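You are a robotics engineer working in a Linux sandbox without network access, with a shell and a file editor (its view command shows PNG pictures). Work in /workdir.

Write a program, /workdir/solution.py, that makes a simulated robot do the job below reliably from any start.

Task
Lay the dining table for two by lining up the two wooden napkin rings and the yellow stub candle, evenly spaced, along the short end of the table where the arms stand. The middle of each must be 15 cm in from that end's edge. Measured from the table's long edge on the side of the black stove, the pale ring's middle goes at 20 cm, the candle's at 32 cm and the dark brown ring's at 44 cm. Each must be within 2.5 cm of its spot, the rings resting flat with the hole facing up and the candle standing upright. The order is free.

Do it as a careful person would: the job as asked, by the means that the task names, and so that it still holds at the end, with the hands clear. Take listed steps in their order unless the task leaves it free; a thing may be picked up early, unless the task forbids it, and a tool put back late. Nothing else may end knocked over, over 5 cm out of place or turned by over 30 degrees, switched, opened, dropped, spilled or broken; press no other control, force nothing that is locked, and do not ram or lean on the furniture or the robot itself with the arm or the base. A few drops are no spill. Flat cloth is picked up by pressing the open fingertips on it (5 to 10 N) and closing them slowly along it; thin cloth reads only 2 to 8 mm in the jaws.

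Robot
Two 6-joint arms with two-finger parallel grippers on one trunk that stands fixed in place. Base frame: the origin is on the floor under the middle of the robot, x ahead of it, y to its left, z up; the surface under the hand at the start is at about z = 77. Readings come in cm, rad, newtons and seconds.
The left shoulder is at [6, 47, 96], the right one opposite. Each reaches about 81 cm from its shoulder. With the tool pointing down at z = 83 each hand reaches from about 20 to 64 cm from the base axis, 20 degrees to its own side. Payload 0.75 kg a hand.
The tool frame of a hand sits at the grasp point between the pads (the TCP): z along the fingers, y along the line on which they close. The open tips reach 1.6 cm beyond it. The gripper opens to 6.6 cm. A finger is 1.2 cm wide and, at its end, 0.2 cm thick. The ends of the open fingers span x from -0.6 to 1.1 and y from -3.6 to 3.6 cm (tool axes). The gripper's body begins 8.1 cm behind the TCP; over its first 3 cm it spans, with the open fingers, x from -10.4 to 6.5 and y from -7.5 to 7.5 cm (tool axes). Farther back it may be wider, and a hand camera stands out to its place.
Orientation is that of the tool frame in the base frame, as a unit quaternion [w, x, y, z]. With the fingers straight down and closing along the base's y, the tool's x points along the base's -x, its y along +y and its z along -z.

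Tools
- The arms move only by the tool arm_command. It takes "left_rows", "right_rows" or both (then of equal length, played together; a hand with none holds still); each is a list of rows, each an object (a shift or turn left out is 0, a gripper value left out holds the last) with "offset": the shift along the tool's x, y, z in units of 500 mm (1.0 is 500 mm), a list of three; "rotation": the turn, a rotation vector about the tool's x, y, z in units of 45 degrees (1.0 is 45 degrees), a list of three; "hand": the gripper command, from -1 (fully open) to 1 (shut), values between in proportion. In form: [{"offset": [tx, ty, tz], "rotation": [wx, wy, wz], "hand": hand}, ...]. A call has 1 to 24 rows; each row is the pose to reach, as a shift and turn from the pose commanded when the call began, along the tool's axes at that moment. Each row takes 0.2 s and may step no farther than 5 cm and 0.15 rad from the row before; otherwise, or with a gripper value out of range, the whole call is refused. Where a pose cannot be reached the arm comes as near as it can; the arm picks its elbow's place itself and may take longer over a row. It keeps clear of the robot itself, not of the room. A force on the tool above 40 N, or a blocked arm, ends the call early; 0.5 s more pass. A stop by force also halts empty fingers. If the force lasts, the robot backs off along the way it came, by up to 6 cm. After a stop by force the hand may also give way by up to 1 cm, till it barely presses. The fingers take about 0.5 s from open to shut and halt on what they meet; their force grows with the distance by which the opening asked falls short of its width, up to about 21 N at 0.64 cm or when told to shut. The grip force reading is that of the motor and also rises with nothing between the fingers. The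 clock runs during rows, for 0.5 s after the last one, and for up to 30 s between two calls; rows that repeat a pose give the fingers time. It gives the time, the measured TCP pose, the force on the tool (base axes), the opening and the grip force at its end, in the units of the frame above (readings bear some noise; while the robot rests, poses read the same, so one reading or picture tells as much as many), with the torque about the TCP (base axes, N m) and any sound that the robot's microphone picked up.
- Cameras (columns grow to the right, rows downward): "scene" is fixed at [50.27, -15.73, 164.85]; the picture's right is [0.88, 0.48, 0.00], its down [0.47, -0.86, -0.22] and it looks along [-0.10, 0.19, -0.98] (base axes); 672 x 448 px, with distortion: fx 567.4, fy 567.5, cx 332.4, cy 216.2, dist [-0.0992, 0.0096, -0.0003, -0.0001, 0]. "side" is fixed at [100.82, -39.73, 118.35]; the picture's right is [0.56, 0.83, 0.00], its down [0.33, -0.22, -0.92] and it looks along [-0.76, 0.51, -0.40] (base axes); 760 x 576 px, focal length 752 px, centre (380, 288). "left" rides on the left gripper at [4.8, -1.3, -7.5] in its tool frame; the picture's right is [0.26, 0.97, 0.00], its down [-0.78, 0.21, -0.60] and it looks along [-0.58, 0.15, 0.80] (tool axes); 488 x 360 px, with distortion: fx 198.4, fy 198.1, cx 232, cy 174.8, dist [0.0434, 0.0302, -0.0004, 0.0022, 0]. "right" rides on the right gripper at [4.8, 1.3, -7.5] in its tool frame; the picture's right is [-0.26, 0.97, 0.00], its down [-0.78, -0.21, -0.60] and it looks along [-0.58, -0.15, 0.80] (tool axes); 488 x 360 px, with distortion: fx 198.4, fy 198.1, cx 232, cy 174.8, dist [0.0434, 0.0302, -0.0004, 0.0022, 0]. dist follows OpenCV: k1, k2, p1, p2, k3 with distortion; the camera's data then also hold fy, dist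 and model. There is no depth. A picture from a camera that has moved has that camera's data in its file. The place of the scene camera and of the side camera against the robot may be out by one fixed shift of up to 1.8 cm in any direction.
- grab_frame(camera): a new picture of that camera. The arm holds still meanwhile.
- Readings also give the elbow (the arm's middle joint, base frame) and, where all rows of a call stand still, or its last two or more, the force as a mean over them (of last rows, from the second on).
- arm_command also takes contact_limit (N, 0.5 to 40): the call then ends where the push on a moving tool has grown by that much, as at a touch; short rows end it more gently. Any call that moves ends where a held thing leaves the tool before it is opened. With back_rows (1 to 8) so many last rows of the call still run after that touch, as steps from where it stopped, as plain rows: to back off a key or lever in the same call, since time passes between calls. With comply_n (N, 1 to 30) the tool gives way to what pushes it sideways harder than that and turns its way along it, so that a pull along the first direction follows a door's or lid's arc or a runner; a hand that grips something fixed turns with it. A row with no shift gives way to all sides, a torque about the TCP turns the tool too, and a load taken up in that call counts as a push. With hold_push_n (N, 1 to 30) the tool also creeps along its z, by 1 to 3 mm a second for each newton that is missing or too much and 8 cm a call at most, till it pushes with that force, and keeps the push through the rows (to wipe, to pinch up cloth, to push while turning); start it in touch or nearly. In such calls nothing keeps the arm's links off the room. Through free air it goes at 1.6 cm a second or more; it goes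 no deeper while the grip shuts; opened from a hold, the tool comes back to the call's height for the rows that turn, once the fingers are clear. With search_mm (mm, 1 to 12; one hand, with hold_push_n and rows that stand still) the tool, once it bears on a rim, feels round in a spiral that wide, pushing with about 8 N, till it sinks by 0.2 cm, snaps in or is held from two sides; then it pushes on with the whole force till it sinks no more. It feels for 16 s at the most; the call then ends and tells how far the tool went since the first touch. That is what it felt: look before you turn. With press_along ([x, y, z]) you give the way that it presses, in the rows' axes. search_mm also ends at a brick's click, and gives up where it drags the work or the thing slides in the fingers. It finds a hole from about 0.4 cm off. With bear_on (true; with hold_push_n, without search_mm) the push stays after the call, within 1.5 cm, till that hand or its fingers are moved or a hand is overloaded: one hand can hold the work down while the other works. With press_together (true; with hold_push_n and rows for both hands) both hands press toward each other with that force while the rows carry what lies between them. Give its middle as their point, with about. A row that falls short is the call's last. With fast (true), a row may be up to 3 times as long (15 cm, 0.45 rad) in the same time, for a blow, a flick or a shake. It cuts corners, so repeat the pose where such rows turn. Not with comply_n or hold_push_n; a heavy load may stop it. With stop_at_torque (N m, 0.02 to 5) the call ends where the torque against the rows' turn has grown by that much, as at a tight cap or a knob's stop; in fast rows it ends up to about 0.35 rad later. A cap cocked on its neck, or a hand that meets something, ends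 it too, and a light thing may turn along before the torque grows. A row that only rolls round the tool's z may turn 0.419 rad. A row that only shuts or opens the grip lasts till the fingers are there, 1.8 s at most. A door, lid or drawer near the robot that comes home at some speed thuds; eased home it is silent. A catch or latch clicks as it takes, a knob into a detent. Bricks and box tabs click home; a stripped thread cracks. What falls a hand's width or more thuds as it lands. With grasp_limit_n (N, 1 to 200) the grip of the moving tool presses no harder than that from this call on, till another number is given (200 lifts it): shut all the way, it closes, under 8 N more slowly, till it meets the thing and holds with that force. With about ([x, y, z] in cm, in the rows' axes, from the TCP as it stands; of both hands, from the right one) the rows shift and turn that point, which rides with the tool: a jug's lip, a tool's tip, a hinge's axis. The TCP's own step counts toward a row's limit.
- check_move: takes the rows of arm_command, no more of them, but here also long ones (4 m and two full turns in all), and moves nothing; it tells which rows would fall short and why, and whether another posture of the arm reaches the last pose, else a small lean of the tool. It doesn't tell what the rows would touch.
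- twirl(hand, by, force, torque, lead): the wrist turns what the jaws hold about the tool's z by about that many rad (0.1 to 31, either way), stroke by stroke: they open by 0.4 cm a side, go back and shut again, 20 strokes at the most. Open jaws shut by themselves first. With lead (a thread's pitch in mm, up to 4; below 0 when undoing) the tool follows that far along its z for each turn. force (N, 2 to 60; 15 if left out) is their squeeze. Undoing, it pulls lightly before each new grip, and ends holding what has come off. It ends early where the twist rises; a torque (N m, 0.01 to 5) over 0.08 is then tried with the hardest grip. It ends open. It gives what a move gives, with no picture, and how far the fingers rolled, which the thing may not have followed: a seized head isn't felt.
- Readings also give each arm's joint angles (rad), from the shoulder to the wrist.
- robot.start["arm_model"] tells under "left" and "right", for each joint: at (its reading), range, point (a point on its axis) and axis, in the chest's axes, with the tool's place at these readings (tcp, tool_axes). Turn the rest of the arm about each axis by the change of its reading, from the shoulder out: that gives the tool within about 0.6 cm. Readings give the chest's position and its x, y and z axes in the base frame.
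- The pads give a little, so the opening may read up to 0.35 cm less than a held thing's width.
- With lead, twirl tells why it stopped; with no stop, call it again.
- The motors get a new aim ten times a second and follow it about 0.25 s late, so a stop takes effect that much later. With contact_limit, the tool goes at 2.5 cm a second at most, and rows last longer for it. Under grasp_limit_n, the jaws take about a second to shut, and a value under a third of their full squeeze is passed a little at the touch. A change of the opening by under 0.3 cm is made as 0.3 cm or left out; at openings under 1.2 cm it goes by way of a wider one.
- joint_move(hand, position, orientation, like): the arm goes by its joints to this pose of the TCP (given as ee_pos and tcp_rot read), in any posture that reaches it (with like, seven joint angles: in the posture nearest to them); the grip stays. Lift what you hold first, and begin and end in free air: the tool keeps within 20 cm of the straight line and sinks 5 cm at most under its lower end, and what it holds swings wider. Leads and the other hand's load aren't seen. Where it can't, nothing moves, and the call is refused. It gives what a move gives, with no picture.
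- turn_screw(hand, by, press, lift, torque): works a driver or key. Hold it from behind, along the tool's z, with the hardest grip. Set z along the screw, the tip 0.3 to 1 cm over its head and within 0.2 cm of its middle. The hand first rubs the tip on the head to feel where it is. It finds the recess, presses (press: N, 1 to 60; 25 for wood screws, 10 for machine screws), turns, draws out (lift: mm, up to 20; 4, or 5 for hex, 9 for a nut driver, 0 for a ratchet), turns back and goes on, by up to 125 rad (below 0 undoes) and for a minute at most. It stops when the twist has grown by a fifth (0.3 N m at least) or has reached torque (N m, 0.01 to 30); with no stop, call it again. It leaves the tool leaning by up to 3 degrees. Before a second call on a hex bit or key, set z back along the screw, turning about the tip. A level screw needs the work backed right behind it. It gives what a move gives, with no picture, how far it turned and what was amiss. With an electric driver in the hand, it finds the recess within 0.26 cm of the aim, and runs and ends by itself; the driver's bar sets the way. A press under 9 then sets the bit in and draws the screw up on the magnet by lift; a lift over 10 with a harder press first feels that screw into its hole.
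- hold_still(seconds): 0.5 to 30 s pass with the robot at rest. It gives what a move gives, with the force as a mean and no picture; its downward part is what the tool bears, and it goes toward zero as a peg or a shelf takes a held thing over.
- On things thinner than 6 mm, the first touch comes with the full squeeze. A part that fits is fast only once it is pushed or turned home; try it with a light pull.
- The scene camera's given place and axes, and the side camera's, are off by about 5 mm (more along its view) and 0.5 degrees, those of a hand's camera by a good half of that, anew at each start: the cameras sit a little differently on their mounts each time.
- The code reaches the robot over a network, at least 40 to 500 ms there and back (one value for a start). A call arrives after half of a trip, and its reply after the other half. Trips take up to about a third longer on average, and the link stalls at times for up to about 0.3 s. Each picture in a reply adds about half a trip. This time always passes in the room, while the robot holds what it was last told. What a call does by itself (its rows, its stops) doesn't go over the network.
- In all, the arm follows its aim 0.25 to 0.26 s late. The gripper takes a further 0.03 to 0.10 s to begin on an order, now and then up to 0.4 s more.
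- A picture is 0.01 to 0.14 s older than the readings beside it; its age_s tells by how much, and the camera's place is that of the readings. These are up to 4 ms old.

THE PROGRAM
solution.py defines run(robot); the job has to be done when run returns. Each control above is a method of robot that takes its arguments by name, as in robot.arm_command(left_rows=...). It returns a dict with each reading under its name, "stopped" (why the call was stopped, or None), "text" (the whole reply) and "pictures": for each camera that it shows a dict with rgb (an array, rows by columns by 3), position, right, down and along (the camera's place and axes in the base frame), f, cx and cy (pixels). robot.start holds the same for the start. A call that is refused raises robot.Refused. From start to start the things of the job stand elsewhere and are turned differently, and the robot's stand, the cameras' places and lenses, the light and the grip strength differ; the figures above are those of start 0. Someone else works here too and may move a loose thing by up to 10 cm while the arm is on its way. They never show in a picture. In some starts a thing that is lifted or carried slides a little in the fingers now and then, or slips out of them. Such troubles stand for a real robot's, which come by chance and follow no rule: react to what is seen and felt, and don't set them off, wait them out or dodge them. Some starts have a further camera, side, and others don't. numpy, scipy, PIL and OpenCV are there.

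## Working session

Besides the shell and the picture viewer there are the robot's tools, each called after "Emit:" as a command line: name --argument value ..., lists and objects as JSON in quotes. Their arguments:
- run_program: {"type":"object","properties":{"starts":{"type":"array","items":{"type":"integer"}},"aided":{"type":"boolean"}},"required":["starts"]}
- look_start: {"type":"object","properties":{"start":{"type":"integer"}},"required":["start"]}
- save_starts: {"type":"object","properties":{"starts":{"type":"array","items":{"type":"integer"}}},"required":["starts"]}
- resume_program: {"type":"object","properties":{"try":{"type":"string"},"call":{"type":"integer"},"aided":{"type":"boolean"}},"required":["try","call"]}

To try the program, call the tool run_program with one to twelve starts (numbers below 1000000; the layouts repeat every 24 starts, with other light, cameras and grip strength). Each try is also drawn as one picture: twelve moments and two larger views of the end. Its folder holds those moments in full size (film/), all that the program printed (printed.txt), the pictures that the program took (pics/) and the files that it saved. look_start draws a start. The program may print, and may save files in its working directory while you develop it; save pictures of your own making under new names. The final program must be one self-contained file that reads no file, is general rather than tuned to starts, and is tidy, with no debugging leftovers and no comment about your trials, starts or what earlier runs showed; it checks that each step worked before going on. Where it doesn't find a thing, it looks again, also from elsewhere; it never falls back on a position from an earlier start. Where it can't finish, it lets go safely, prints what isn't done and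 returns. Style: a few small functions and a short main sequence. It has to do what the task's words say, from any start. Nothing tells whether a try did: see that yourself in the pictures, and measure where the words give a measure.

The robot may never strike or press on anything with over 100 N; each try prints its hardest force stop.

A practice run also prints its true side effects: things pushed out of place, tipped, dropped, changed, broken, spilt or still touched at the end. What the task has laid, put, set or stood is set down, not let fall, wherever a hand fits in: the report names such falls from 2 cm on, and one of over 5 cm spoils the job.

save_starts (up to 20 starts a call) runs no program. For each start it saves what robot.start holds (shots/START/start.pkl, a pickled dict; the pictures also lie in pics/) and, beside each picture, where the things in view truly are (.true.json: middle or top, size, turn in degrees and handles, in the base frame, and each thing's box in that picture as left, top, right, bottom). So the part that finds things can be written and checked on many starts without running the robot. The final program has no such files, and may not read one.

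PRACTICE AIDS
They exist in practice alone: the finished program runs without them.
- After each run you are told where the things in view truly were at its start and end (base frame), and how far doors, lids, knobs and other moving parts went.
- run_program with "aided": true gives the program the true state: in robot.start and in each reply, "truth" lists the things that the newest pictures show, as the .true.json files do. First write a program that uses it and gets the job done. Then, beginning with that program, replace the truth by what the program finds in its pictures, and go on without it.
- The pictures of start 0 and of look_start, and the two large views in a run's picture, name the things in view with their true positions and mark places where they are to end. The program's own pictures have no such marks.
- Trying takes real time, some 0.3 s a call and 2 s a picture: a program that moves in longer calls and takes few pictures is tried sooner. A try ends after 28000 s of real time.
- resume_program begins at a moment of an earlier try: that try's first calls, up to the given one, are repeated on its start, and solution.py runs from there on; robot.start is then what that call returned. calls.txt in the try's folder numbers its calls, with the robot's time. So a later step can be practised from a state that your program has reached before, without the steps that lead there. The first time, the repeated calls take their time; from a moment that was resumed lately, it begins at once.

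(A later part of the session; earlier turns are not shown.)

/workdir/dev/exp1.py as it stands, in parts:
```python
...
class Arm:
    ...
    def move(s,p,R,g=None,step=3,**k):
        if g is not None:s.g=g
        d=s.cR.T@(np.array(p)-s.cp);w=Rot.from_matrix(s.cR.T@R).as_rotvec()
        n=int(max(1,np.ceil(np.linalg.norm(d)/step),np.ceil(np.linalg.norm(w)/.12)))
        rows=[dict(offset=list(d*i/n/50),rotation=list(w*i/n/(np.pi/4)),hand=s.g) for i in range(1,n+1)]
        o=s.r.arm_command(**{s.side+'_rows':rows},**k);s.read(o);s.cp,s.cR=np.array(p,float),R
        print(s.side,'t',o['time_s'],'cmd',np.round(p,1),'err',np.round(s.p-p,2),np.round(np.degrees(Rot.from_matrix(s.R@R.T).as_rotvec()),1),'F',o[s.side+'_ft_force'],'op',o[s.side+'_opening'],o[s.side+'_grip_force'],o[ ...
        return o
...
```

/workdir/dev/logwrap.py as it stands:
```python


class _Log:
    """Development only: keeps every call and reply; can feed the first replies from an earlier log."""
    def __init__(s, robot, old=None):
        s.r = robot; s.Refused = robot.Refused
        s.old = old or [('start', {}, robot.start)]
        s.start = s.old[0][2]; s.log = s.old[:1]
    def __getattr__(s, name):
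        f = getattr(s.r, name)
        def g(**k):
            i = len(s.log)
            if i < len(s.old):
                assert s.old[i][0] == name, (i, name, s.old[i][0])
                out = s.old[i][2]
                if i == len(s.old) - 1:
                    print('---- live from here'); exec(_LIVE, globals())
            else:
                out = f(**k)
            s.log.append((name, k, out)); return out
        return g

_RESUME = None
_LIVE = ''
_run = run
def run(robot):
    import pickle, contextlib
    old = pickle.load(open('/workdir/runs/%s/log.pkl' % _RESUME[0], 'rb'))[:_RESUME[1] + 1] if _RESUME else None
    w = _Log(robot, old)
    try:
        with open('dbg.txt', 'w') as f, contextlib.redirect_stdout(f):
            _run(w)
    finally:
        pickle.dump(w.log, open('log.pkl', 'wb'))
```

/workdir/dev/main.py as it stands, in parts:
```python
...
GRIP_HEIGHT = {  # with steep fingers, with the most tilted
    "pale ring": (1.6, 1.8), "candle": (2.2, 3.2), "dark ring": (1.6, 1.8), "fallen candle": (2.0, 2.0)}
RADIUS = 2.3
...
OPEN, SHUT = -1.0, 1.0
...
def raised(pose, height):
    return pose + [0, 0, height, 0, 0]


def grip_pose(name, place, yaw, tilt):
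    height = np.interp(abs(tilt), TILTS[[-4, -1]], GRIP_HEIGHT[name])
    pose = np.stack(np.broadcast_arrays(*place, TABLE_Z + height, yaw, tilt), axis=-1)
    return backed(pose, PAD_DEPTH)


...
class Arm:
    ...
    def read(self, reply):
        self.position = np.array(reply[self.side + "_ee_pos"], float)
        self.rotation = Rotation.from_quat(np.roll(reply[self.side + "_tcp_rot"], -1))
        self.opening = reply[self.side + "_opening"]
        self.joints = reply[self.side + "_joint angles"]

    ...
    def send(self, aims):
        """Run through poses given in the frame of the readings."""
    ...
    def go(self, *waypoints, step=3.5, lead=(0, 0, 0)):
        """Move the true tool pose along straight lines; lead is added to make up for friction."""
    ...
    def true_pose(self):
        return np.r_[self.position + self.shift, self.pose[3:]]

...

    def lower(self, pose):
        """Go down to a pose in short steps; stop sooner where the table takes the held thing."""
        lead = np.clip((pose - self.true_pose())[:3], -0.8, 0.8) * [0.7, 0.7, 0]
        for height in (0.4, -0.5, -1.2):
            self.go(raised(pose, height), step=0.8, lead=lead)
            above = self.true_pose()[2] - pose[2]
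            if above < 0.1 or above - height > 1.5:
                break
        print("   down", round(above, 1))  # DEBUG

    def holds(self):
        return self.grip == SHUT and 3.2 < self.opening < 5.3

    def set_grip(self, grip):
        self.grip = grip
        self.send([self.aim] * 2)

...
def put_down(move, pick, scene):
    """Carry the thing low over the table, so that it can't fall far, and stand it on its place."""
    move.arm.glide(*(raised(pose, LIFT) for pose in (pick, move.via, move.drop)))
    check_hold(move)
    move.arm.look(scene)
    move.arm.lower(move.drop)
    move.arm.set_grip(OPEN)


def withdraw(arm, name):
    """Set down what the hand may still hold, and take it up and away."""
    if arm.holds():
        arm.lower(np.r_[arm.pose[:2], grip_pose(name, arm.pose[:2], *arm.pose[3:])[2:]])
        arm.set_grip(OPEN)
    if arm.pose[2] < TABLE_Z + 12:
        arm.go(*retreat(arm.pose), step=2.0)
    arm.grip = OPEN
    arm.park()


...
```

Emit:
run_program --starts '[1010,1016,1023,1025,1030,1031,1008,1011,1013,1015,1017,1019]'

```text
start 1010: the program ran to its end; ended at 158 s after 89 calls; force stops 0; side effects: none; picture: runs/014_start1010/film.png
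truly, at the start (base frame, cm): napkin ring middle [56.4, 0.1, 78.4], turned 107.0 degrees; dining table top [100.0, 18.0, 77.0], turned 90.0 degrees; stub candle middle [63.7, 16.9, 79.7], turned 61.0 degrees; napkin ring middle [59.3, -8.7, 78.4], turned -15.0 degrees; gas cylinder middle [41.0, 33.0, 90.7], turned 0.0 degrees; soda maker middle [41.0, 38.5, 92.0], turned -180.0 degrees; gas button middle [41.0, 36.0, 107.7], slid to -0.0 (shut 0.0, open 0.4); soda maker seal middle [41.0, 43.3, 102.1], slid to 0.0 (shut 0.0, open 2.2); soda flask middle [57.0, 36.0, 87.0], turned 90.0 degrees
truly, at the end (base frame, cm): napkin ring middle [42.6, -19.0, 78.4], turned 51.0 degrees; dining table top [100.0, 18.0, 77.0], turned 90.0 degrees; stub candle middle [42.7, -7.3, 79.7], turned 24.0 degrees; napkin ring middle [42.3, 3.9, 78.4], turned 2.0 degrees; gas button middle [41.0, 36.0, 107.7], slid to -0.0 (shut 0.0, open 0.4); soda maker middle [41.0, 38.5, 92.0], turned -180.0 degrees; gas cylinder middle [41.0, 33.0, 90.7], turned 0.0 degrees; soda maker seal middle [41.0, 43.3, 102.1], slid to 0.0 (shut 0.0, open 2.2)
truly, parts that move: gas button slides from 0 (shut) to 4 (open) mm: -0 at the start, -0 to -0 on the way, -0 at the end; soda maker seal slides from 0 (shut) to 22 (open) mm: 0 at the start, 0 to 0 on the way, 0 at the end; churn lid turns from 0 (shut) to 100 (open) degrees: -0 at the start, -0 to -0 on the way, -0 at the end

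start 1016: the program ran to its end; ended at 150 s after 98 calls; force stops 1, the hardest at 43 N; side effects: none; picture: runs/014_start1016/film.png
truly, at the start (base frame, cm): napkin ring middle [45.1, 4.7, 78.4], turned -55.0 degrees; dining table top [100.0, 18.0, 77.0], turned 90.0 degrees; stub candle middle [61.0, 16.4, 79.7], turned -52.0 degrees; napkin ring middle [58.4, 1.6, 78.4], turned -114.0 degrees; gas button middle [41.0, 36.0, 107.7], slid to -0.0 (shut 0.0, open 0.4); gas cylinder middle [41.0, 33.0, 90.7], turned 0.0 degrees; soda maker middle [41.0, 38.5, 92.0], turned -180.0 degrees; soda flask middle [57.0, 36.0, 87.0], turned 90.0 degrees
truly, at the end (base frame, cm): napkin ring middle [43.1, -19.8, 78.4], turned -137.0 degrees; dining table top [100.0, 18.0, 77.0], turned 90.0 degrees; stub candle middle [42.9, -7.0, 79.7], turned -78.0 degrees; napkin ring middle [42.7, 4.0, 78.4], turned -89.0 degrees; gas button middle [41.0, 36.0, 107.7], slid to -0.0 (shut 0.0, open 0.4); soda maker middle [41.0, 38.5, 92.0], turned -180.0 degrees; gas cylinder middle [41.0, 33.0, 90.7], turned 0.0 degrees
truly, parts that move: gas button slides from 0 (shut) to 4 (open) mm: -0 at the start, -0 to -0 on the way, -0 at the end; soda maker seal slides from 0 (shut) to 22 (open) mm: 0 at the start, 0 to 0 on the way, 0 at the end; churn lid turns from 0 (shut) to 100 (open) degrees: -0 at the start, -0 to -0 on the way, -0 at the end

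start 1023: the program ran to its end; ended at 135 s after 89 calls; force stops 1, the hardest at 40 N; side effects: none; picture: runs/014_start1023/film.png
truly, at the start (base frame, cm): napkin ring middle [49.5, 1.1, 78.4], turned 9.0 degrees; dining table top [105.0, 18.0, 77.0], turned 90.0 degrees; stub candle middle [67.2, 6.3, 79.7], turned 126.0 degrees; napkin ring middle [60.2, -13.1, 78.4], turned 74.0 degrees; gas button middle [46.0, 36.0, 107.7], slid to -0.0 (shut 0.0, open 0.4); gas cylinder middle [46.0, 33.0, 90.7], turned 0.0 degrees; soda maker middle [46.0, 38.5, 92.0], turned -180.0 degrees; soda maker seal middle [46.0, 43.3, 102.1], slid to 0.0 (shut 0.0, open 2.2)
truly, at the end (base frame, cm): napkin ring middle [47.8, -19.6, 78.4], turned 27.0 degrees; dining table top [105.0, 18.0, 77.0], turned 90.0 degrees; stub candle middle [46.6, -7.9, 79.7], turned 130.0 degrees; napkin ring middle [47.6, 3.9, 78.4], turned 90.0 degrees; gas button middle [46.0, 36.0, 107.7], slid to -0.0 (shut 0.0, open 0.4); soda maker middle [46.0, 38.5, 92.0], turned -180.0 degrees; gas cylinder middle [46.0, 33.0, 90.7], turned 0.0 degrees; soda maker seal middle [46.0, 43.3, 102.1], slid to 0.0 (shut 0.0, open 2.2)
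truly, parts that move: gas button slides from 0 (shut) to 4 (open) mm: -0 at the start, -0 to -0 on the way, -0 at the end; soda maker seal slides from 0 (shut) to 22 (open) mm: 0 at the start, 0 to 0 on the way, 0 at the end

start 1025: the program ran to its end; ended at 136 s after 87 calls; force stops 0; side effects: none; picture: runs/014_start1025/film.png
truly, at the start (base frame, cm): napkin ring middle [51.0, -7.3, 78.4], turned 32.0 degrees; dining table top [100.0, 13.0, 77.0], turned 90.0 degrees; stub candle middle [63.2, 3.9, 79.7], turned -29.0 degrees; napkin ring middle [61.0, -12.9, 78.4], turned -153.0 degrees; gas button middle [41.0, 31.0, 107.7], slid to -0.0 (shut 0.0, open 0.4); gas cylinder middle [41.0, 28.0, 90.7], turned 0.0 degrees; soda maker middle [41.0, 33.5, 92.0], turned -180.0 degrees; soda flask middle [57.0, 31.0, 87.0], turned 90.0 degrees
truly, at the end (base frame, cm): napkin ring middle [43.4, -23.9, 78.4], turned 0.0 degrees; dining table top [100.0, 13.0, 77.0], turned 90.0 degrees; stub candle middle [43.4, -13.4, 79.7], turned -55.0 degrees; napkin ring middle [43.2, -0.3, 78.4], turned -134.0 degrees; gas button middle [41.0, 31.0, 107.7], slid to -0.0 (shut 0.0, open 0.4); soda maker middle [41.0, 33.5, 92.0], turned -180.0 degrees; gas cylinder middle [41.0, 28.0, 90.7], turned 0.0 degrees; soda maker seal middle [41.0, 38.3, 102.1], slid to 0.0 (shut 0.0, open 2.2)
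truly, parts that move: gas button slides from 0 (shut) to 4 (open) mm: -0 at the start, -0 to -0 on the way, -0 at the end; churn lid turns from 0 (shut) to 100 (open) degrees: -0 at the start, -0 to -0 on the way, -0 at the end; soda maker seal slides from 0 (shut) to 22 (open) mm: 0 at the start, 0 to 0 on the way, 0 at the end

start 1030: the program ran to its end; ended at 131 s after 73 calls; force stops 0; side effects: none; picture: runs/014_start1030/film.png
truly, at the start (base frame, cm): napkin ring middle [48.4, -8.1, 78.4], turned -156.0 degrees; dining table top [105.0, 18.0, 77.0], turned 90.0 degrees; stub candle middle [57.0, -2.0, 79.7], turned -100.0 degrees; napkin ring middle [60.1, -11.2, 78.4], turned 167.0 degrees; gas button middle [46.0, 36.0, 107.7], slid to -0.0 (shut 0.0, open 0.4); gas cylinder middle [46.0, 33.0, 90.7], turned 0.0 degrees; soda maker middle [46.0, 38.5, 92.0], turned -180.0 degrees; soda maker seal middle [46.0, 43.3, 102.1], slid to 0.0 (shut 0.0, open 2.2)
truly, at the end (base frame, cm): napkin ring middle [48.6, -19.4, 78.4], turned -175.0 degrees; dining table top [105.0, 18.0, 77.0], turned 90.0 degrees; stub candle middle [47.5, -7.7, 79.7], turned -129.0 degrees; napkin ring middle [48.0, 4.4, 78.4], turned 175.0 degrees; gas button middle [46.0, 36.0, 107.7], slid to -0.0 (shut 0.0, open 0.4); soda maker middle [46.0, 38.5, 92.0], turned -180.0 degrees; gas cylinder middle [46.0, 33.0, 90.7], turned 0.0 degrees; soda maker seal middle [46.0, 43.3, 102.1], slid to 0.0 (shut 0.0, open 2.2)
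truly, parts that move: gas button slides from 0 (shut) to 4 (open) mm: -0 at the start, -0 to -0 on the way, -0 at the end; soda maker seal slides from 0 (shut) to 22 (open) mm: 0 at the start, 0 to 0 on the way, 0 at the end

start 1031: the program ran to its end; ended at 122 s after 68 calls; force stops 0; side effects: none; picture: runs/014_start1031/film.png
truly, at the start (base frame, cm): napkin ring middle [46.1, 1.5, 78.4], turned 121.0 degrees; dining table top [100.0, 23.0, 77.0], turned 90.0 degrees; stub candle middle [55.5, 18.0, 79.7], turned -43.0 degrees; napkin ring middle [52.1, -6.7, 78.4], turned -156.0 degrees; gas button middle [41.0, 41.0, 107.7], slid to -0.0 (shut 0.0, open 0.4); gas cylinder middle [41.0, 38.0, 90.7], turned 0.0 degrees; soda maker middle [41.0, 43.5, 92.0], turned -180.0 degrees; soda maker seal middle [41.0, 48.3, 102.1], slid to 0.0 (shut 0.0, open 2.2); soda flask middle [57.0, 41.0, 87.0], turned 90.0 degrees
truly, at the end (base frame, cm): napkin ring middle [43.5, -13.8, 78.4], turned 142.0 degrees; stub candle middle [42.6, -2.4, 79.7], turned -106.0 degrees; napkin ring middle [42.7, 9.5, 78.4], turned -169.0 degrees; gas button middle [41.0, 41.0, 107.7], slid to -0.0 (shut 0.0, open 0.4); gas cylinder middle [41.0, 38.0, 90.7], turned 0.0 degrees; soda maker middle [41.0, 43.5, 92.0], turned -180.0 degrees; soda maker seal middle [41.0, 48.3, 102.1], slid to 0.0 (shut 0.0, open 2.2)
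truly, parts that move: gas button slides from 0 (shut) to 4 (open) mm: -0 at the start, -0 to -0 on the way, -0 at the end; soda maker seal slides from 0 (shut) to 22 (open) mm: 0 at the start, 0 to 0 on the way, 0 at the end

start 1008: the program ran to its end; ended at 132 s after 66 calls; force stops 0; side effects: none; picture: runs/014_start1008/film.png
truly, at the start (base frame, cm): napkin ring middle [51.6, -5.4, 78.4], turned 119.0 degrees; dining table top [105.0, 18.0, 77.0], turned 90.0 degrees; stub candle middle [60.8, 11.0, 79.7], turned 0.0 degrees; napkin ring middle [62.6, -10.4, 78.4], turned 167.0 degrees; gas cylinder middle [46.0, 33.0, 90.7], turned 0.0 degrees; soda maker middle [46.0, 38.5, 92.0], turned -180.0 degrees; gas button middle [46.0, 36.0, 107.7], slid to -0.0 (shut 0.0, open 0.4); soda flask middle [62.0, 36.0, 87.0], turned 90.0 degrees
truly, at the end (base frame, cm): napkin ring middle [47.8, -19.4, 78.4], turned 116.0 degrees; stub candle middle [47.4, -7.1, 79.7], turned -52.0 degrees; napkin ring middle [47.5, 4.4, 78.4], turned -162.0 degrees; gas button middle [46.0, 36.0, 107.7], slid to -0.0 (shut 0.0, open 0.4); soda maker middle [46.0, 38.5, 92.0], turned -180.0 degrees; gas cylinder middle [46.0, 33.0, 90.7], turned 0.0 degrees
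truly, parts that move: gas button slides from 0 (shut) to 4 (open) mm: -0 at the start, -0 to -0 on the way, -0 at the end

start 1011: the program ran to its end; ended at 112 s after 71 calls; force stops 1, the hardest at 49 N; side effects: none; picture: runs/014_start1011/film.png
truly, at the start (base frame, cm): napkin ring middle [55.2, 0.5, 78.4], turned 138.0 degrees; dining table top [100.0, 18.0, 77.0], turned 90.0 degrees; stub candle middle [43.8, 12.3, 79.7], turned 48.0 degrees; napkin ring middle [59.3, -9.0, 78.4], turned 35.0 degrees; gas cylinder middle [41.0, 33.0, 90.7], turned 0.0 degrees; soda maker middle [41.0, 38.5, 92.0], turned -180.0 degrees; gas button middle [41.0, 36.0, 107.7], slid to -0.0 (shut 0.0, open 0.4); soda maker seal middle [41.0, 43.3, 102.1], slid to 0.0 (shut 0.0, open 2.2); soda flask middle [57.0, 36.0, 87.0], turned 90.0 degrees
truly, at the end (base frame, cm): napkin ring middle [43.4, -19.2, 78.4], turned 179.0 degrees; dining table top [100.0, 18.0, 77.0], turned 90.0 degrees; stub candle middle [43.3, -7.8, 79.7], turned 16.0 degrees; napkin ring middle [42.7, 4.3, 78.4], turned 54.0 degrees; gas button middle [41.0, 36.0, 107.7], slid to -0.0 (shut 0.0, open 0.4); soda maker middle [41.0, 38.5, 92.0], turned -180.0 degrees; gas cylinder middle [41.0, 33.0, 90.7], turned 0.0 degrees; soda maker seal middle [41.0, 43.3, 102.1], slid to 0.0 (shut 0.0, open 2.2)
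truly, parts that move: gas button slides from 0 (shut) to 4 (open) mm: -0 at the start, -0 to -0 on the way, -0 at the end; soda maker seal slides from 0 (shut) to 22 (open) mm: 0 at the start, 0 to 0 on the way, 0 at the end

start 1013: the program ran to its end; ended at 122 s after 67 calls; force stops 0; side effects: none; picture: runs/014_start1013/film.png
truly, at the start (base frame, cm): napkin ring middle [43.2, -3.2, 78.4], turned 114.0 degrees; dining table top [100.0, 23.0, 77.0], turned 90.0 degrees; stub candle middle [60.2, 4.5, 79.7], turned 35.0 degrees; napkin ring middle [54.9, -5.7, 78.4], turned 53.0 degrees; gas cylinder middle [41.0, 38.0, 90.7], turned 0.0 degrees; soda maker middle [41.0, 43.5, 92.0], turned -180.0 degrees; gas button middle [41.0, 41.0, 107.7], slid to -0.0 (shut 0.0, open 0.4); soda maker seal middle [41.0, 48.3, 102.1], slid to 0.0 (shut 0.0, open 2.2); soda flask middle [57.0, 41.0, 87.0], turned 90.0 degrees
truly, at the end (base frame, cm): napkin ring middle [43.2, -14.0, 78.4], turned 105.0 degrees; stub candle middle [43.2, -2.9, 79.7], turned 49.0 degrees; napkin ring middle [43.0, 9.8, 78.4], turned 60.0 degrees; gas button middle [41.0, 41.0, 107.7], slid to -0.0 (shut 0.0, open 0.4); gas cylinder middle [41.0, 38.0, 90.7], turned 0.0 degrees; soda maker middle [41.0, 43.5, 92.0], turned -180.0 degrees; soda maker seal middle [41.0, 48.3, 102.1], slid to 0.0 (shut 0.0, open 2.2)
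truly, parts that move: gas button slides from 0 (shut) to 4 (open) mm: -0 at the start, -0 to -0 on the way, -0 at the end; soda maker seal slides from 0 (shut) to 22 (open) mm: 0 at the start, 0 to 0 on the way, 0 at the end

start 1015: the program ran to its end; ended at 131 s after 69 calls; force stops 0; side effects: none; picture: runs/014_start1015/film.png
truly, at the start (base frame, cm): napkin ring middle [42.5, 6.5, 78.4], turned -30.0 degrees; dining table top [100.0, 23.0, 77.0], turned 90.0 degrees; stub candle middle [47.6, 14.8, 79.7], turned 93.0 degrees; napkin ring middle [49.4, -6.1, 78.4], turned -8.0 degrees; gas button middle [41.0, 41.0, 107.7], slid to -0.0 (shut 0.0, open 0.4); gas cylinder middle [41.0, 38.0, 90.7], turned 0.0 degrees; soda maker middle [41.0, 43.5, 92.0], turned -180.0 degrees; soda flask middle [57.0, 41.0, 87.0], turned 90.0 degrees
truly, at the end (base frame, cm): napkin ring middle [43.3, -13.8, 78.4], turned -55.0 degrees; stub candle middle [43.2, -2.7, 79.7], turned 22.0 degrees; napkin ring middle [42.7, 10.3, 78.4], turned -32.0 degrees; gas button middle [41.0, 41.0, 107.7], slid to -0.0 (shut 0.0, open 0.4); gas cylinder middle [41.0, 38.0, 90.7], turned 0.0 degrees; soda maker middle [41.0, 43.5, 92.0], turned -180.0 degrees
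truly, parts that move: gas button slides from 0 (shut) to 4 (open) mm: -0 at the start, -0 to -0 on the way, -0 at the end; soda maker seal slides from 0 (shut) to 22 (open) mm: 0 at the start, 0 to 0 on the way, 0 at the end

start 1017: the program ran to its end; ended at 127 s after 66 calls; force stops 0; side effects: none; picture: runs/014_start1017/film.png
truly, at the start (base frame, cm): napkin ring middle [39.9, 0.8, 78.4], turned -128.0 degrees; dining table top [100.0, 23.0, 77.0], turned 90.0 degrees; stub candle middle [48.9, 21.4, 79.7], turned -111.0 degrees; napkin ring middle [56.8, -3.6, 78.4], turned -82.0 degrees; gas button middle [41.0, 41.0, 107.7], slid to -0.0 (shut 0.0, open 0.4); gas cylinder middle [41.0, 38.0, 90.7], turned 0.0 degrees; soda maker middle [41.0, 43.5, 92.0], turned -180.0 degrees
truly, at the end (base frame, cm): napkin ring middle [42.9, -14.0, 78.4], turned -142.0 degrees; dining table top [100.0, 23.0, 77.0], turned 90.0 degrees; stub candle middle [42.7, -2.4, 79.7], turned 174.0 degrees; napkin ring middle [42.6, 9.8, 78.4], turned -66.0 degrees; gas button middle [41.0, 41.0, 107.7], slid to -0.0 (shut 0.0, open 0.4); gas cylinder middle [41.0, 38.0, 90.7], turned 0.0 degrees; soda maker middle [41.0, 43.5, 92.0], turned -180.0 degrees
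truly, parts that move: gas button slides from 0 (shut) to 4 (open) mm: -0 at the start, -0 to -0 on the way, -0 at the end

start 1019: the program ran to its end; ended at 113 s after 69 calls; force stops 0; side effects: none; picture: runs/014_start1019/film.png
truly, at the start (base frame, cm): napkin ring middle [46.3, -3.5, 78.4], turned -48.0 degrees; dining table top [100.0, 23.0, 77.0], turned 90.0 degrees; stub candle middle [47.4, 18.9, 79.7], turned 10.0 degrees; napkin ring middle [55.2, -8.3, 78.4], turned -128.0 degrees; gas button middle [41.0, 41.0, 107.7], slid to -0.0 (shut 0.0, open 0.4); gas cylinder middle [41.0, 38.0, 90.7], turned 0.0 degrees; soda maker middle [41.0, 43.5, 92.0], turned -180.0 degrees; soda flask middle [57.0, 41.0, 87.0], turned 90.0 degrees
truly, at the end (base frame, cm): napkin ring middle [43.0, -14.3, 78.4], turned -49.0 degrees; stub candle middle [42.9, -2.3, 79.7], turned -28.0 degrees; napkin ring middle [43.0, 9.6, 78.4], turned -121.0 degrees; gas button middle [41.0, 41.0, 107.7], slid to -0.0 (shut 0.0, open 0.4); gas cylinder middle [41.0, 38.0, 90.7], turned 0.0 degrees; soda maker middle [41.0, 43.5, 92.0], turned -180.0 degrees
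truly, parts that move: gas button slides from 0 (shut) to 4 (open) mm: -0 at the start, -0 to -0 on the way, -0 at the end
```

```bash
cd /workdir/dev; python3 ev.py 14 14; for s in 1016 1023 1011; do echo == $s; grep -B6 -A6 "stopped" ../runs/014_start$s/dbg.txt | cut -c1-260; done
```

```text
014_start1008 | Rp c0 t20 h1.8 nc d0.2 | Rd c1 t35 h1.8 nc d0.4 | Lc c2 t40 h1.6 d-0.0 => [0.17, 0.52, 0.74]
014_start1010 | Rd c1 t30 nc nc h2.1 d-0.2 | Rp c2 t35 h1.7 d0.1 | Lc c14 t55 nc nc h1.2 nc d0.4 | Rc c0 t10 h1.9 nc d0.1 => [0.54, 0.7, 0.46]
014_start1011 | Rd c1 t30 nc h1.7 nc d0.4 | Rp c2 t35 h1.8 d0.2 !!right arm was stopped: stopped in row 1 (right hand): force on tool pa | Lc c5 t30 h1.6 d0.3 => [0.72, 0.19, 0.43]
014_start1013 | Rp c0 t10 h1.8 nc d0.2 | Rd c1 t35 h1.7 nc d0.4 | Lc c1 t40 h1.8 d0.2 => [0.61, 0.59, 0.46]
014_start1015 | Rp c1 t25 h1.9 nc d0.2 | Rd c2 t35 h1.9 d0.1 | Lc c2 t20 h1.6 d-0.1 => [0.69, 0.74, 0.43]
014_start1016 | Rp c1 t25 NOREF !!pale ring is no longer where it was seen | Rp c12 t50 nc h1.5 nc d0.6 | Rp c0 t10 h1.8 nc d-0.1 | Lc c5 t55 nc h1.6 nc d0.3 | Ld c2 t40 h1.6 nc d0.3 !!left arm was stopped: stopped in row 1 (left hand): force on tool pass => [0.49, 0.22, 0.7]
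014_start1017 | Rp c0 t15 h1.8 nc d0.2 | Rd c1 t35 h1.7 d0.4 | Lc c1 t25 h1.6 d-0.0 => [0.43, 0.44, 0.07]
014_start1019 | Rp c0 t15 h1.6 nc d0.2 | Rd c1 t35 h1.8 d0.9 | Lc c1 t20 h1.6 d-0.0 => [0.46, 0.53, 0.46]
014_start1023 | Rp c1 t30 h1.8 d0.4 | Rd c1 t30 h1.7 nc d0.5 | Lc c14 t50 nc !!left arm was stopped: stopped in row 3 (left hand): force on tool pass d0.0 | Lc c10 t50 h2.1 nc d0.2 => [0.16, 0.2, 1.02]
014_start1025 | Rp c0 t15 h1.8 d-0.0 | Rp c0 t10 h1.7 d-0.0 | Lc c21 t55 nc h1.5 nc d0.1 | Rd c1 t30 nc h1.8 d0.1 => [0.77, 0.45, 1.06]
014_start1030 | Rp c0 t10 NOREF !!pale ring is no longer where it was seen | Rp c0 t10 h1.7 nc d0.1 | Rd c1 t30 h1.5 nc d0.2 | Rc c1 t35 h1.6 d-0.1 => [0.91, 0.42, 0.14]
014_start1031 | Rp c1 t25 h1.8 d0.2 | Rd c1 t35 h1.7 d0.2 | Lc c1 t30 h1.9 d-0.1 => [0.78, 0.29, 0.35]
== 1016
   lift 1.65 2.94
   left calibrated False [-1.69  1.03  0.32] [-1.7  2.1  1.5]
   [141.2] left aim [43.1  3.1 79.1] err [0.08 0.2  0.44] rot [-0.1 -0.1  0.4] F [-4.9, 9.3, 6.5] op 4.18 j [-1.04  0.64  1.63] None
   [142.1] left aim [43.1  3.1 78.2] err [0.17 0.13 0.88] rot [-0.4 -0.4  0.4] F [-9.6, 13.8, 10.4] op 4.18 j [-1.07  0.64  1.66] None
   [142.9] left aim [43.1  3.1 77.5] err [ 0.31 -0.05  1.54] rot [-0.8 -0.9  0.4] F [-11.0, 15.1, 15.4] op 4.18 j [-1.09  0.63  1.68] None
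   down 0.3
   [143.7] left aim [43.1  3.1 77.5] err [0.44 0.2  1.6 ] rot [-0.4 -1.2  0.8] F [0.6, -1.7, -0.1] op 5.74 j [-1.09  0.64  1.68] stopped in row 1 (left hand): the force on the tool passed its limit at 43 N (the readings are from after the stop); the commanded 
the left arm was stopped: stopped in row 1 (left hand): the force on the tool passed its limit at 43 N (the readings are from after the stop); the commanded pose is now the measured one
   [146.1] left aim [37.2  4.5 93.7] err [ 0.26 -0.15 -1.  ] rot [ 0.6  0.3 -0.1] F [8.5, -16.8, -3.7] op 6.59 j [-0.82  0.86  1.4 ] None
   [149.7] left aim [ 10.7  18.7 104.7] err [ 0.2   0.23 -0.77] rot [ 0.8 -0.5  0.2] F [0.4, -1.3, -9.4] op 6.59 j [-0.05  1.52 -0.04] None
things {'pale ring': [42.1, -19.9], 'dark ring': [41.5, 4.1], 'candle': [41.8, -7.0]} {'pale ring': 0.49, 'dark ring': 0.22, 'candle': 0.7}
== 1023
   left calibrated True [-0.45  0.52  0.1 ] [-1.6  0.6  1.3]
   refound [67.46  6.7 ] [0.26 0.01]
   [89.0] left aim [67.8  6.3 80.1] err [-0.25 -0.32  0.08] rot [-0.5  0.  -0. ] F [-25.1, 20.3, 5.5] op 6.59 j [-0.39  0.46  0.47] None
   [89.8] left aim [68.1  6.6 80. ] err [-0.25 -0.33  0.11] rot [-0.5  0.2  0.1] F [-24.0, 18.3, 7.2] op 6.59 j [-0.38  0.46  0.45] None
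   [91.5] left aim [68.1  6.6 80. ] err [-0.2  -0.35  0.09] rot [-0.4  0.4 -0.1] F [-19.3, 14.7, 5.6] op 3.89 j [-0.36  0.48  0.43] None
   [92.9] left aim [67.8  6.3 84. ] err [-0.45  0.33 -3.51] rot [1.2 2.6 0.1] F [19.6, -15.1, -11.3] op 3.89 j [-0.33  0.53  0.4 ] None
   [94.0] left aim [54.2 -3.4 84. ] err [12.46  9.68 -3.  ] rot [1.2 2.8 0.1] F [-19.1, 14.9, 1.9] op 3.89 j [-0.35  0.53  0.43] stopped in row 3 (left hand): the force on the tool passed its limit at 40 N (the readings are from after the stop); the commanded 
the left arm was stopped: stopped in row 3 (left hand): the force on the tool passed its limit at 40 N (the readings are from after the stop); the commanded pose is now the measured one
   [94.8] left aim [66.6  6.3 80.5] err [ 0.25  0.1  -0.37] rot [0.2 0.1 0.2] F [21.3, -17.0, -3.2] op 3.92 j [-0.45  0.44  0.53] None
   down 0.0
   [96.0] left aim [66.6  6.3 80.5] err [ 0.16  0.11 -0.53] rot [ 0.4  0.2 -0.1] F [17.2, -15.1, -3.1] op 6.59 j [-0.45  0.43  0.53] None
   [98.3] left aim [59.6  9.3 93.9] err [ 0.25  0.12 -1.34] rot [ 1.   0.7 -0.1] F [18.5, -15.1, -2.5] op 6.59 j [-0.52  0.43  0.62] None
   [101.9] left aim [  9.4  19.2 104.9] err [ 0.12  0.23 -1.08] rot [ 1.  -1.6 -0.2] F [-0.1, -1.9, -9.3] op 6.59 j [-0.04  1.52 -0.01] None
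things {'pale ring': [47.5, -19.8], 'dark ring': [47.3, 4.3], 'candle': [66.5, 6.9]} {'pale ring': 0.15, 'dark ring': 0.19, 'candle': 24.23}
== 1011
   lift 1.85 3.0
   right calibrated True [-1.35  0.01 -0.07] [-1.  -0.9  1.9]
   [69.1] right aim [ 43.9 -20.   79.5] err [-0.22 -0.03  0.4 ] rot [0.3 0.5 0. ] F [-11.6, -6.0, 5.5] op 4.28 j [ 1.    0.68 -1.88] None
   [70.1] right aim [ 43.9 -20.   78.6] err [-0.05  0.11  0.78] rot [ 0.5  0.3 -0.1] F [-10.7, -7.0, 8.7] op 4.28 j [ 1.03  0.67 -1.91] None
   [70.8] right aim [ 43.9 -20.   77.9] err [0.07 0.23 1.37] rot [ 0.8 -0.3  0.1] F [-13.2, -9.2, 15.9] op 4.28 j [ 1.04  0.67 -1.93] None
   down 0.2
   [71.6] right aim [ 43.9 -20.   77.9] err [-0.06  0.31  1.32] rot [ 0.8 -0.1  0.3] F [-2.2, 0.1, -2.9] op 5.9 j [ 1.04  0.67 -1.93] stopped in row 1 (right hand): the force on the tool passed its limit at 49 N (the readings are from after the stop); the comm
the right arm was stopped: stopped in row 1 (right hand): the force on the tool passed its limit at 49 N (the readings are from after the stop); the commanded pose is now the measured one
   [74.2] right aim [ 43.6 -25.4  94.4] err [-0.2  -0.1  -1.29] rot [-0.3  1.3  0.1] F [-1.5, 0.1, -9.9] op 6.59 j [ 0.73  1.   -1.6 ] None
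   [77.0] right aim [ 10.3 -19.7 105.1] err [-0.06 -0.46 -0.64] rot [ 0.3 -0.8 -0.1] F [-0.7, -11.2, -7.9] op 6.59 j [ 0.    1.48 -0.02] None
things {'pale ring': [42.9, -19.3], 'dark ring': [42.3, 4.3], 'candle': [43.5, 12.4]} {'pale ring': 0.72, 'dark ring': 0.16, 'candle': 20.15}
plan 5.0 left candle [-23.  30.] [-56.  30.] [29.  3.]
   [80.9] left aim [39.6 14.8 95.4] err [-0.37  0.07  0.17] rot [ 0.3  0.1 -0.1] F [-8.7, 9.0, -0.7] op 6.59 j [-0.26  0.74  0.61] None
   left calibrated True [-0.98 -0.33  0.02] [ 0.4 -2.3 -1.6]
```

View /workdir/runs/014_start1011/film.png

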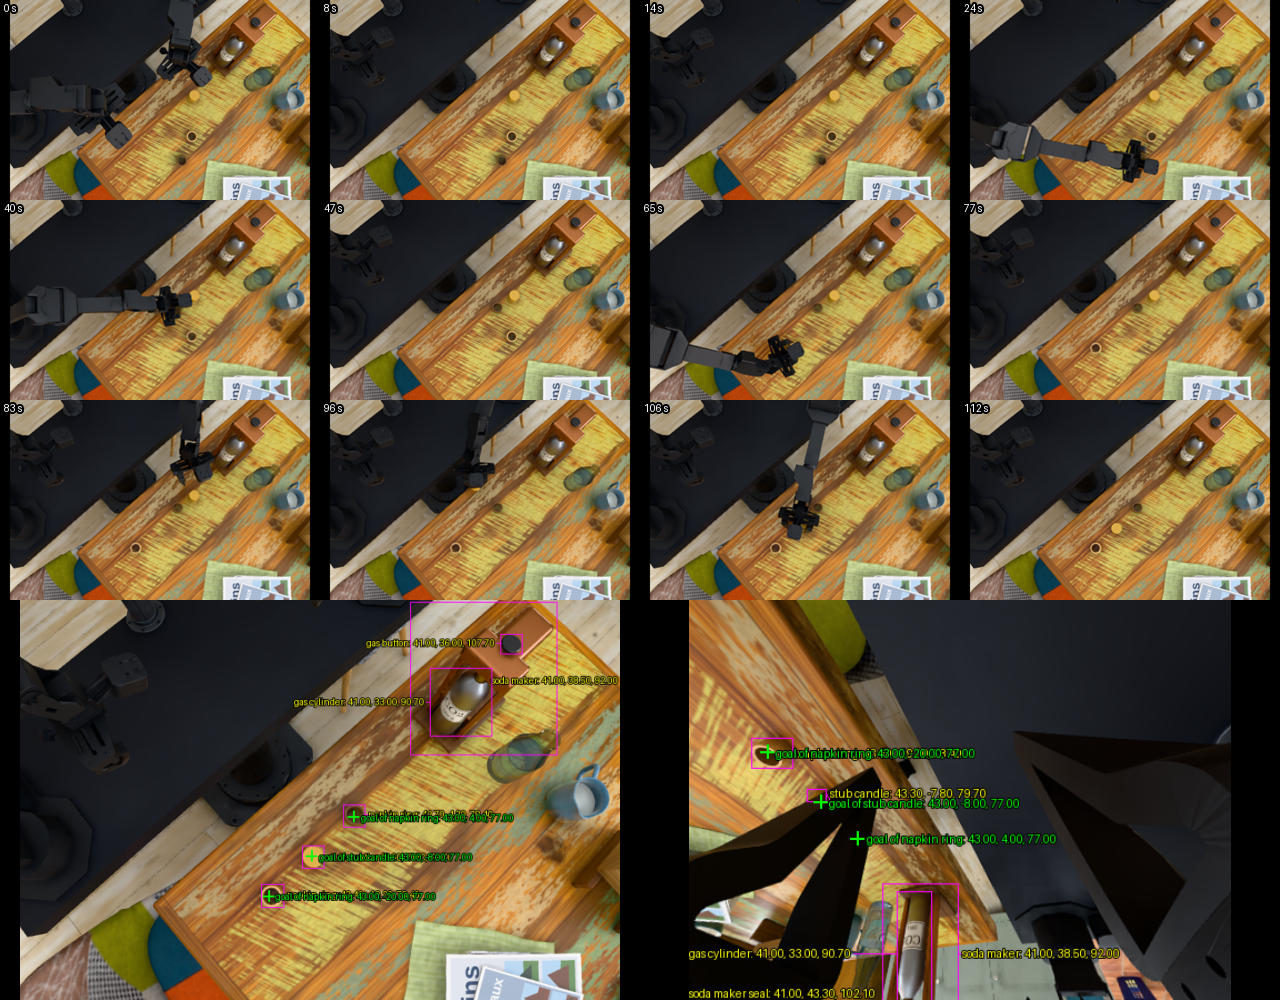

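```bash
cd /workdir/dev; sed -n 1,200p ../runs/014_start1025/dbg.txt | cut -c1-170 | sed -n 8,48p; cat ../runs/014_start1011/printed.txt | head
```

```text
corner [ 27.44 -44.74] [1.     0.0056]
things {'pale ring': [50.5, -7.3], 'dark ring': [60.6, -12.9], 'candle': [62.7, 4.1]} {'pale ring': 19.17, 'dark ring': 22.09, 'candle': 26.38}
plan 0.1 right pale ring [42. 15.] [32. 15.] [ 46. -16.]
   [19.1] right aim [49.  -9.3 95.3] err [-0.29 -0.01  0.11] rot [0.1 0.1 0.3] F [-19.6, -16.2, -6.3] op 6.59 j [0.04 1.29 0.04] None
   right calibrated True [-0.77  0.52  0.18] [-1.1 -3.7  3.5]
   [21.0] right aim [49.2 -9.6 88.6] err [0.02 0.26 0.73] rot [ 0.4 -0.5  0.3] F [4.4, 3.2, 6.6] op 6.59 j [0.05 1.1  0.02] None
   right calibrated True [-0.75  0.53  0.1 ] [-1.  -3.8  4.1]
   refound [50.48 -7.31] [-0.08  0.02]
   [22.6] right aim [50.1 -8.8 83.8] err [-0.24 -0.09  0.15] rot [-0.2  0.4  0.5] F [-18.4, -14.8, 1.2] op 6.59 j [0.06 1.03 0.02] None
   right calibrated True [-0.76  0.44  0.06] [-0.6 -3.3  4.7]
   refound [50.48 -7.31] [-0.08 -0.08]
   [24.6] right aim [51.1 -7.9 79. ] err [-0.15 -0.23  0.15] rot [-0.1  0.5 -0. ] F [-18.2, -16.8, 3.1] op 6.59 j [0.04 0.97 0.04] None
   [26.7] right aim [51.1 -7.9 79. ] err [-0.01 -0.05  0.11] rot [-0.2  0.4 -0. ] F [-21.2, -17.1, 3.2] op 4.72 j [0.04 0.98 0.04] None
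   [28.1] right aim [51.1 -7.9 82.9] err [-0.5  -0.42 -2.49] rot [-1.6  2.2  0. ] F [-3.5, -2.9, -8.6] op 4.72 j [0.04 1.06 0.04] None
   [33.5] right aim [ 44.1 -22.7  81.9] err [-0.29  0.1  -0.98] rot [-0.6  1.2  0.2] F [14.6, 10.2, -5.4] op 4.72 j [0.05 0.65 0.03] None
   [34.9] right aim [ 43.  -25.2  81.7] err [-0.17  0.15 -0.82] rot [-0.5  1.4  0.1] F [12.9, 9.2, -5.5] op 4.66 j [0.05 0.62 0.02] None
   lift 1.88 2.49
   right calibrated True [-0.73  0.35  0.1 ] [-1.2 -2.9  4.9]
   [36.5] right aim [ 43.1 -25.1  79.4] err [0.26 0.34 0.63] rot [ 0.3 -0.3  0.2] F [3.8, 3.2, 5.2] op 4.66 j [0.06 0.54 0.01] None
   [37.5] right aim [ 43.1 -25.1  78.5] err [0.31 0.35 0.65] rot [ 0.5 -0.4  0.2] F [3.7, 2.5, 7.5] op 4.66 j [0.07 0.51 0.  ] None
   [38.8] right aim [ 43.1 -25.1  77.8] err [0.52 0.44 1.19] rot [ 1.  -1.2  0.1] F [3.2, 2.3, 17.6] op 4.3 j [0.07 0.48 0.  ] None
   down -0.0
   [40.0] right aim [ 43.1 -25.1  77.8] err [0.32 0.46 0.9 ] rot [ 0.9 -0.9  0.3] F [3.5, 3.8, 10.1] op 6.58 j [ 0.08  0.48 -0.01] None
   [42.6] right aim [ 40.7 -26.4  94.4] err [-0.37 -0.02 -1.18] rot [-0.5  1.5  0.2] F [-2.6, -0.9, -10.0] op 6.59 j [0.04 0.94 0.04] None
   [45.2] right aim [  9.7 -20.1 104.9] err [ 0.35 -0.19 -0.37] rot [-0.5 -0.5 -0.2] F [-0.7, -7.3, -8.7] op 6.59 j [0.04 1.5  0.01] None
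things {'pale ring': [43.7, -23.7], 'dark ring': [60.6, -12.9], 'candle': [62.6, 4.1]} {'pale ring': 1.63, 'dark ring': 22.1, 'candle': 26.36}
plan 0.1 right pale ring [32. 10.] [32. 10.] [ 43. -24.]
   [49.3] right aim [ 42.8 -25.   95.8] err [-0.55  0.02  0.09] rot [0.3 0.5 0.6] F [-13.7, -7.5, -2.5] op 6.59 j [0.05 1.14 0.03] None
   right calibrated True [-0.52  0.    0.19] [-1.5 -3.1  4.1]
   [51.1] right aim [ 42.6 -24.7  88.7] err [0.2  0.01 0.69] rot [ 0.6 -0.3 -0.2] F [3.8, 2.6, 7.2] op 6.59 j [0.06 0.93 0.01] None
   right calibrated True [-0.64  0.08  0.05] [-1.3 -3.3  4.7]
   refound [ 43.65 -23.7 ] [-0.06 -0.01]
   [52.8] right aim [ 43.4 -24.3  84. ] err [0.22 0.09 0.68] rot [ 0.6 -0.2 -0. ] F [2.1, -0.1, 5.9] op 6.59 j [0.06 0.81 0.01] None
   right calibrated True [-0.64  0.11  0.11] [-0.7 -3.   5. ]
   refound [ 43.65 -23.7 ] [ 0.01 -0.01]
   [55.0] right aim [ 44.2 -23.9  79. ] err [-0.03 -0.04  0.47] rot [ 0.7 -0.1 -0. ] F [-6.1, -4.0, 4.6] op 6.59 j [0.06 0.69 0.02] None
   [55.8] right aim [ 44.3 -23.8  78.6] err [-0.04 -0.06  0.45] rot [ 0.6  0.1 -0. ] F [-6.3, -4.0, 5.2] op 6.59 j [0.06 0.68 0.02] None
   [57.6] right aim [ 44.3 -23.8  78.6] err [-0.06  0.02  0.39] rot [ 0.4  0.  -0.2] F [-10.5, -6.9, 3.9] op 4.3 j [0.05 0.68 0.03] None
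   [59.2] right aim [ 44.2 -23.9  82.9] err [-0.56 -0.29 -1.35] rot [-0.7  1.8 -0.1] F [-3.8, -2.0, -10.0] op 4.3 j [0.04 0.79 0.04] None
   [60.7] right aim [ 42.9 -24.8  81.7] err [-0.19  0.01 -0.9 ] rot [-0.6  1.2 -0. ] F [14.8, 9.8, -5.2] op 4.3 j [0.04 0.73 0.04] None
   lift 1.79 1.35
```

```bash
cd /workdir/dev; python3 - <<'E'
s=open('main.py').read()
old=s[s.index("    def lower(self, pose):"):s.index("    def holds(self):")]
new='''    def set_down(self, pose):
        """Go down to a pose, or until the table takes the held thing; ease the push and open."""
        lead = np.clip((pose - self.true_pose())[:3], -0.8, 0.8) * [0.7, 0.7, 0]
        for height in (0.4, -0.5, -1.2):
            self.go(raised(pose, height), step=0.8, lead=lead)
            above = self.true_pose()[2] - pose[2]
            if above < 0.1 or above - height > 1.5:
                break
        print("   down", round(above, 1))  # DEBUG
        self.send([(self.position, self.rotation)])
        self.set_grip(OPEN)

'''
s=s.replace(old,new)
s=s.replace("""    move.arm.lower(move.drop)
    move.arm.set_grip(OPEN)
""","""    move.arm.set_down(move.drop)
""")
s=s.replace("""        arm.lower(np.r_[arm.pose[:2], grip_pose(name, arm.pose[:2], *arm.pose[3:])[2:]])
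        arm.set_grip(OPEN)
""","""        arm.set_down(np.r_[arm.pose[:2], grip_pose(name, arm.pose[:2], *arm.pose[3:])[2:]])
""")
s=s.replace('"pale ring": (1.6, 1.8), "candle": (2.2, 3.2), "dark ring": (1.6, 1.8)','"pale ring": (1.8, 1.9), "candle": (2.2, 3.2), "dark ring": (1.8, 1.9)')
open('main.py','w').write(s)
E
grep -n "\.lower(\|set_down" main.py; cat main.py logwrap.py > ../solution.py; python3 -c "import ast;ast.parse(open('../solution.py').read())"
```

```text
619:    def set_down(self, pose):
721:    move.arm.set_down(move.drop)
727:        arm.set_down(np.r_[arm.pose[:2], grip_pose(name, arm.pose[:2], *arm.pose[3:])[2:]])
```

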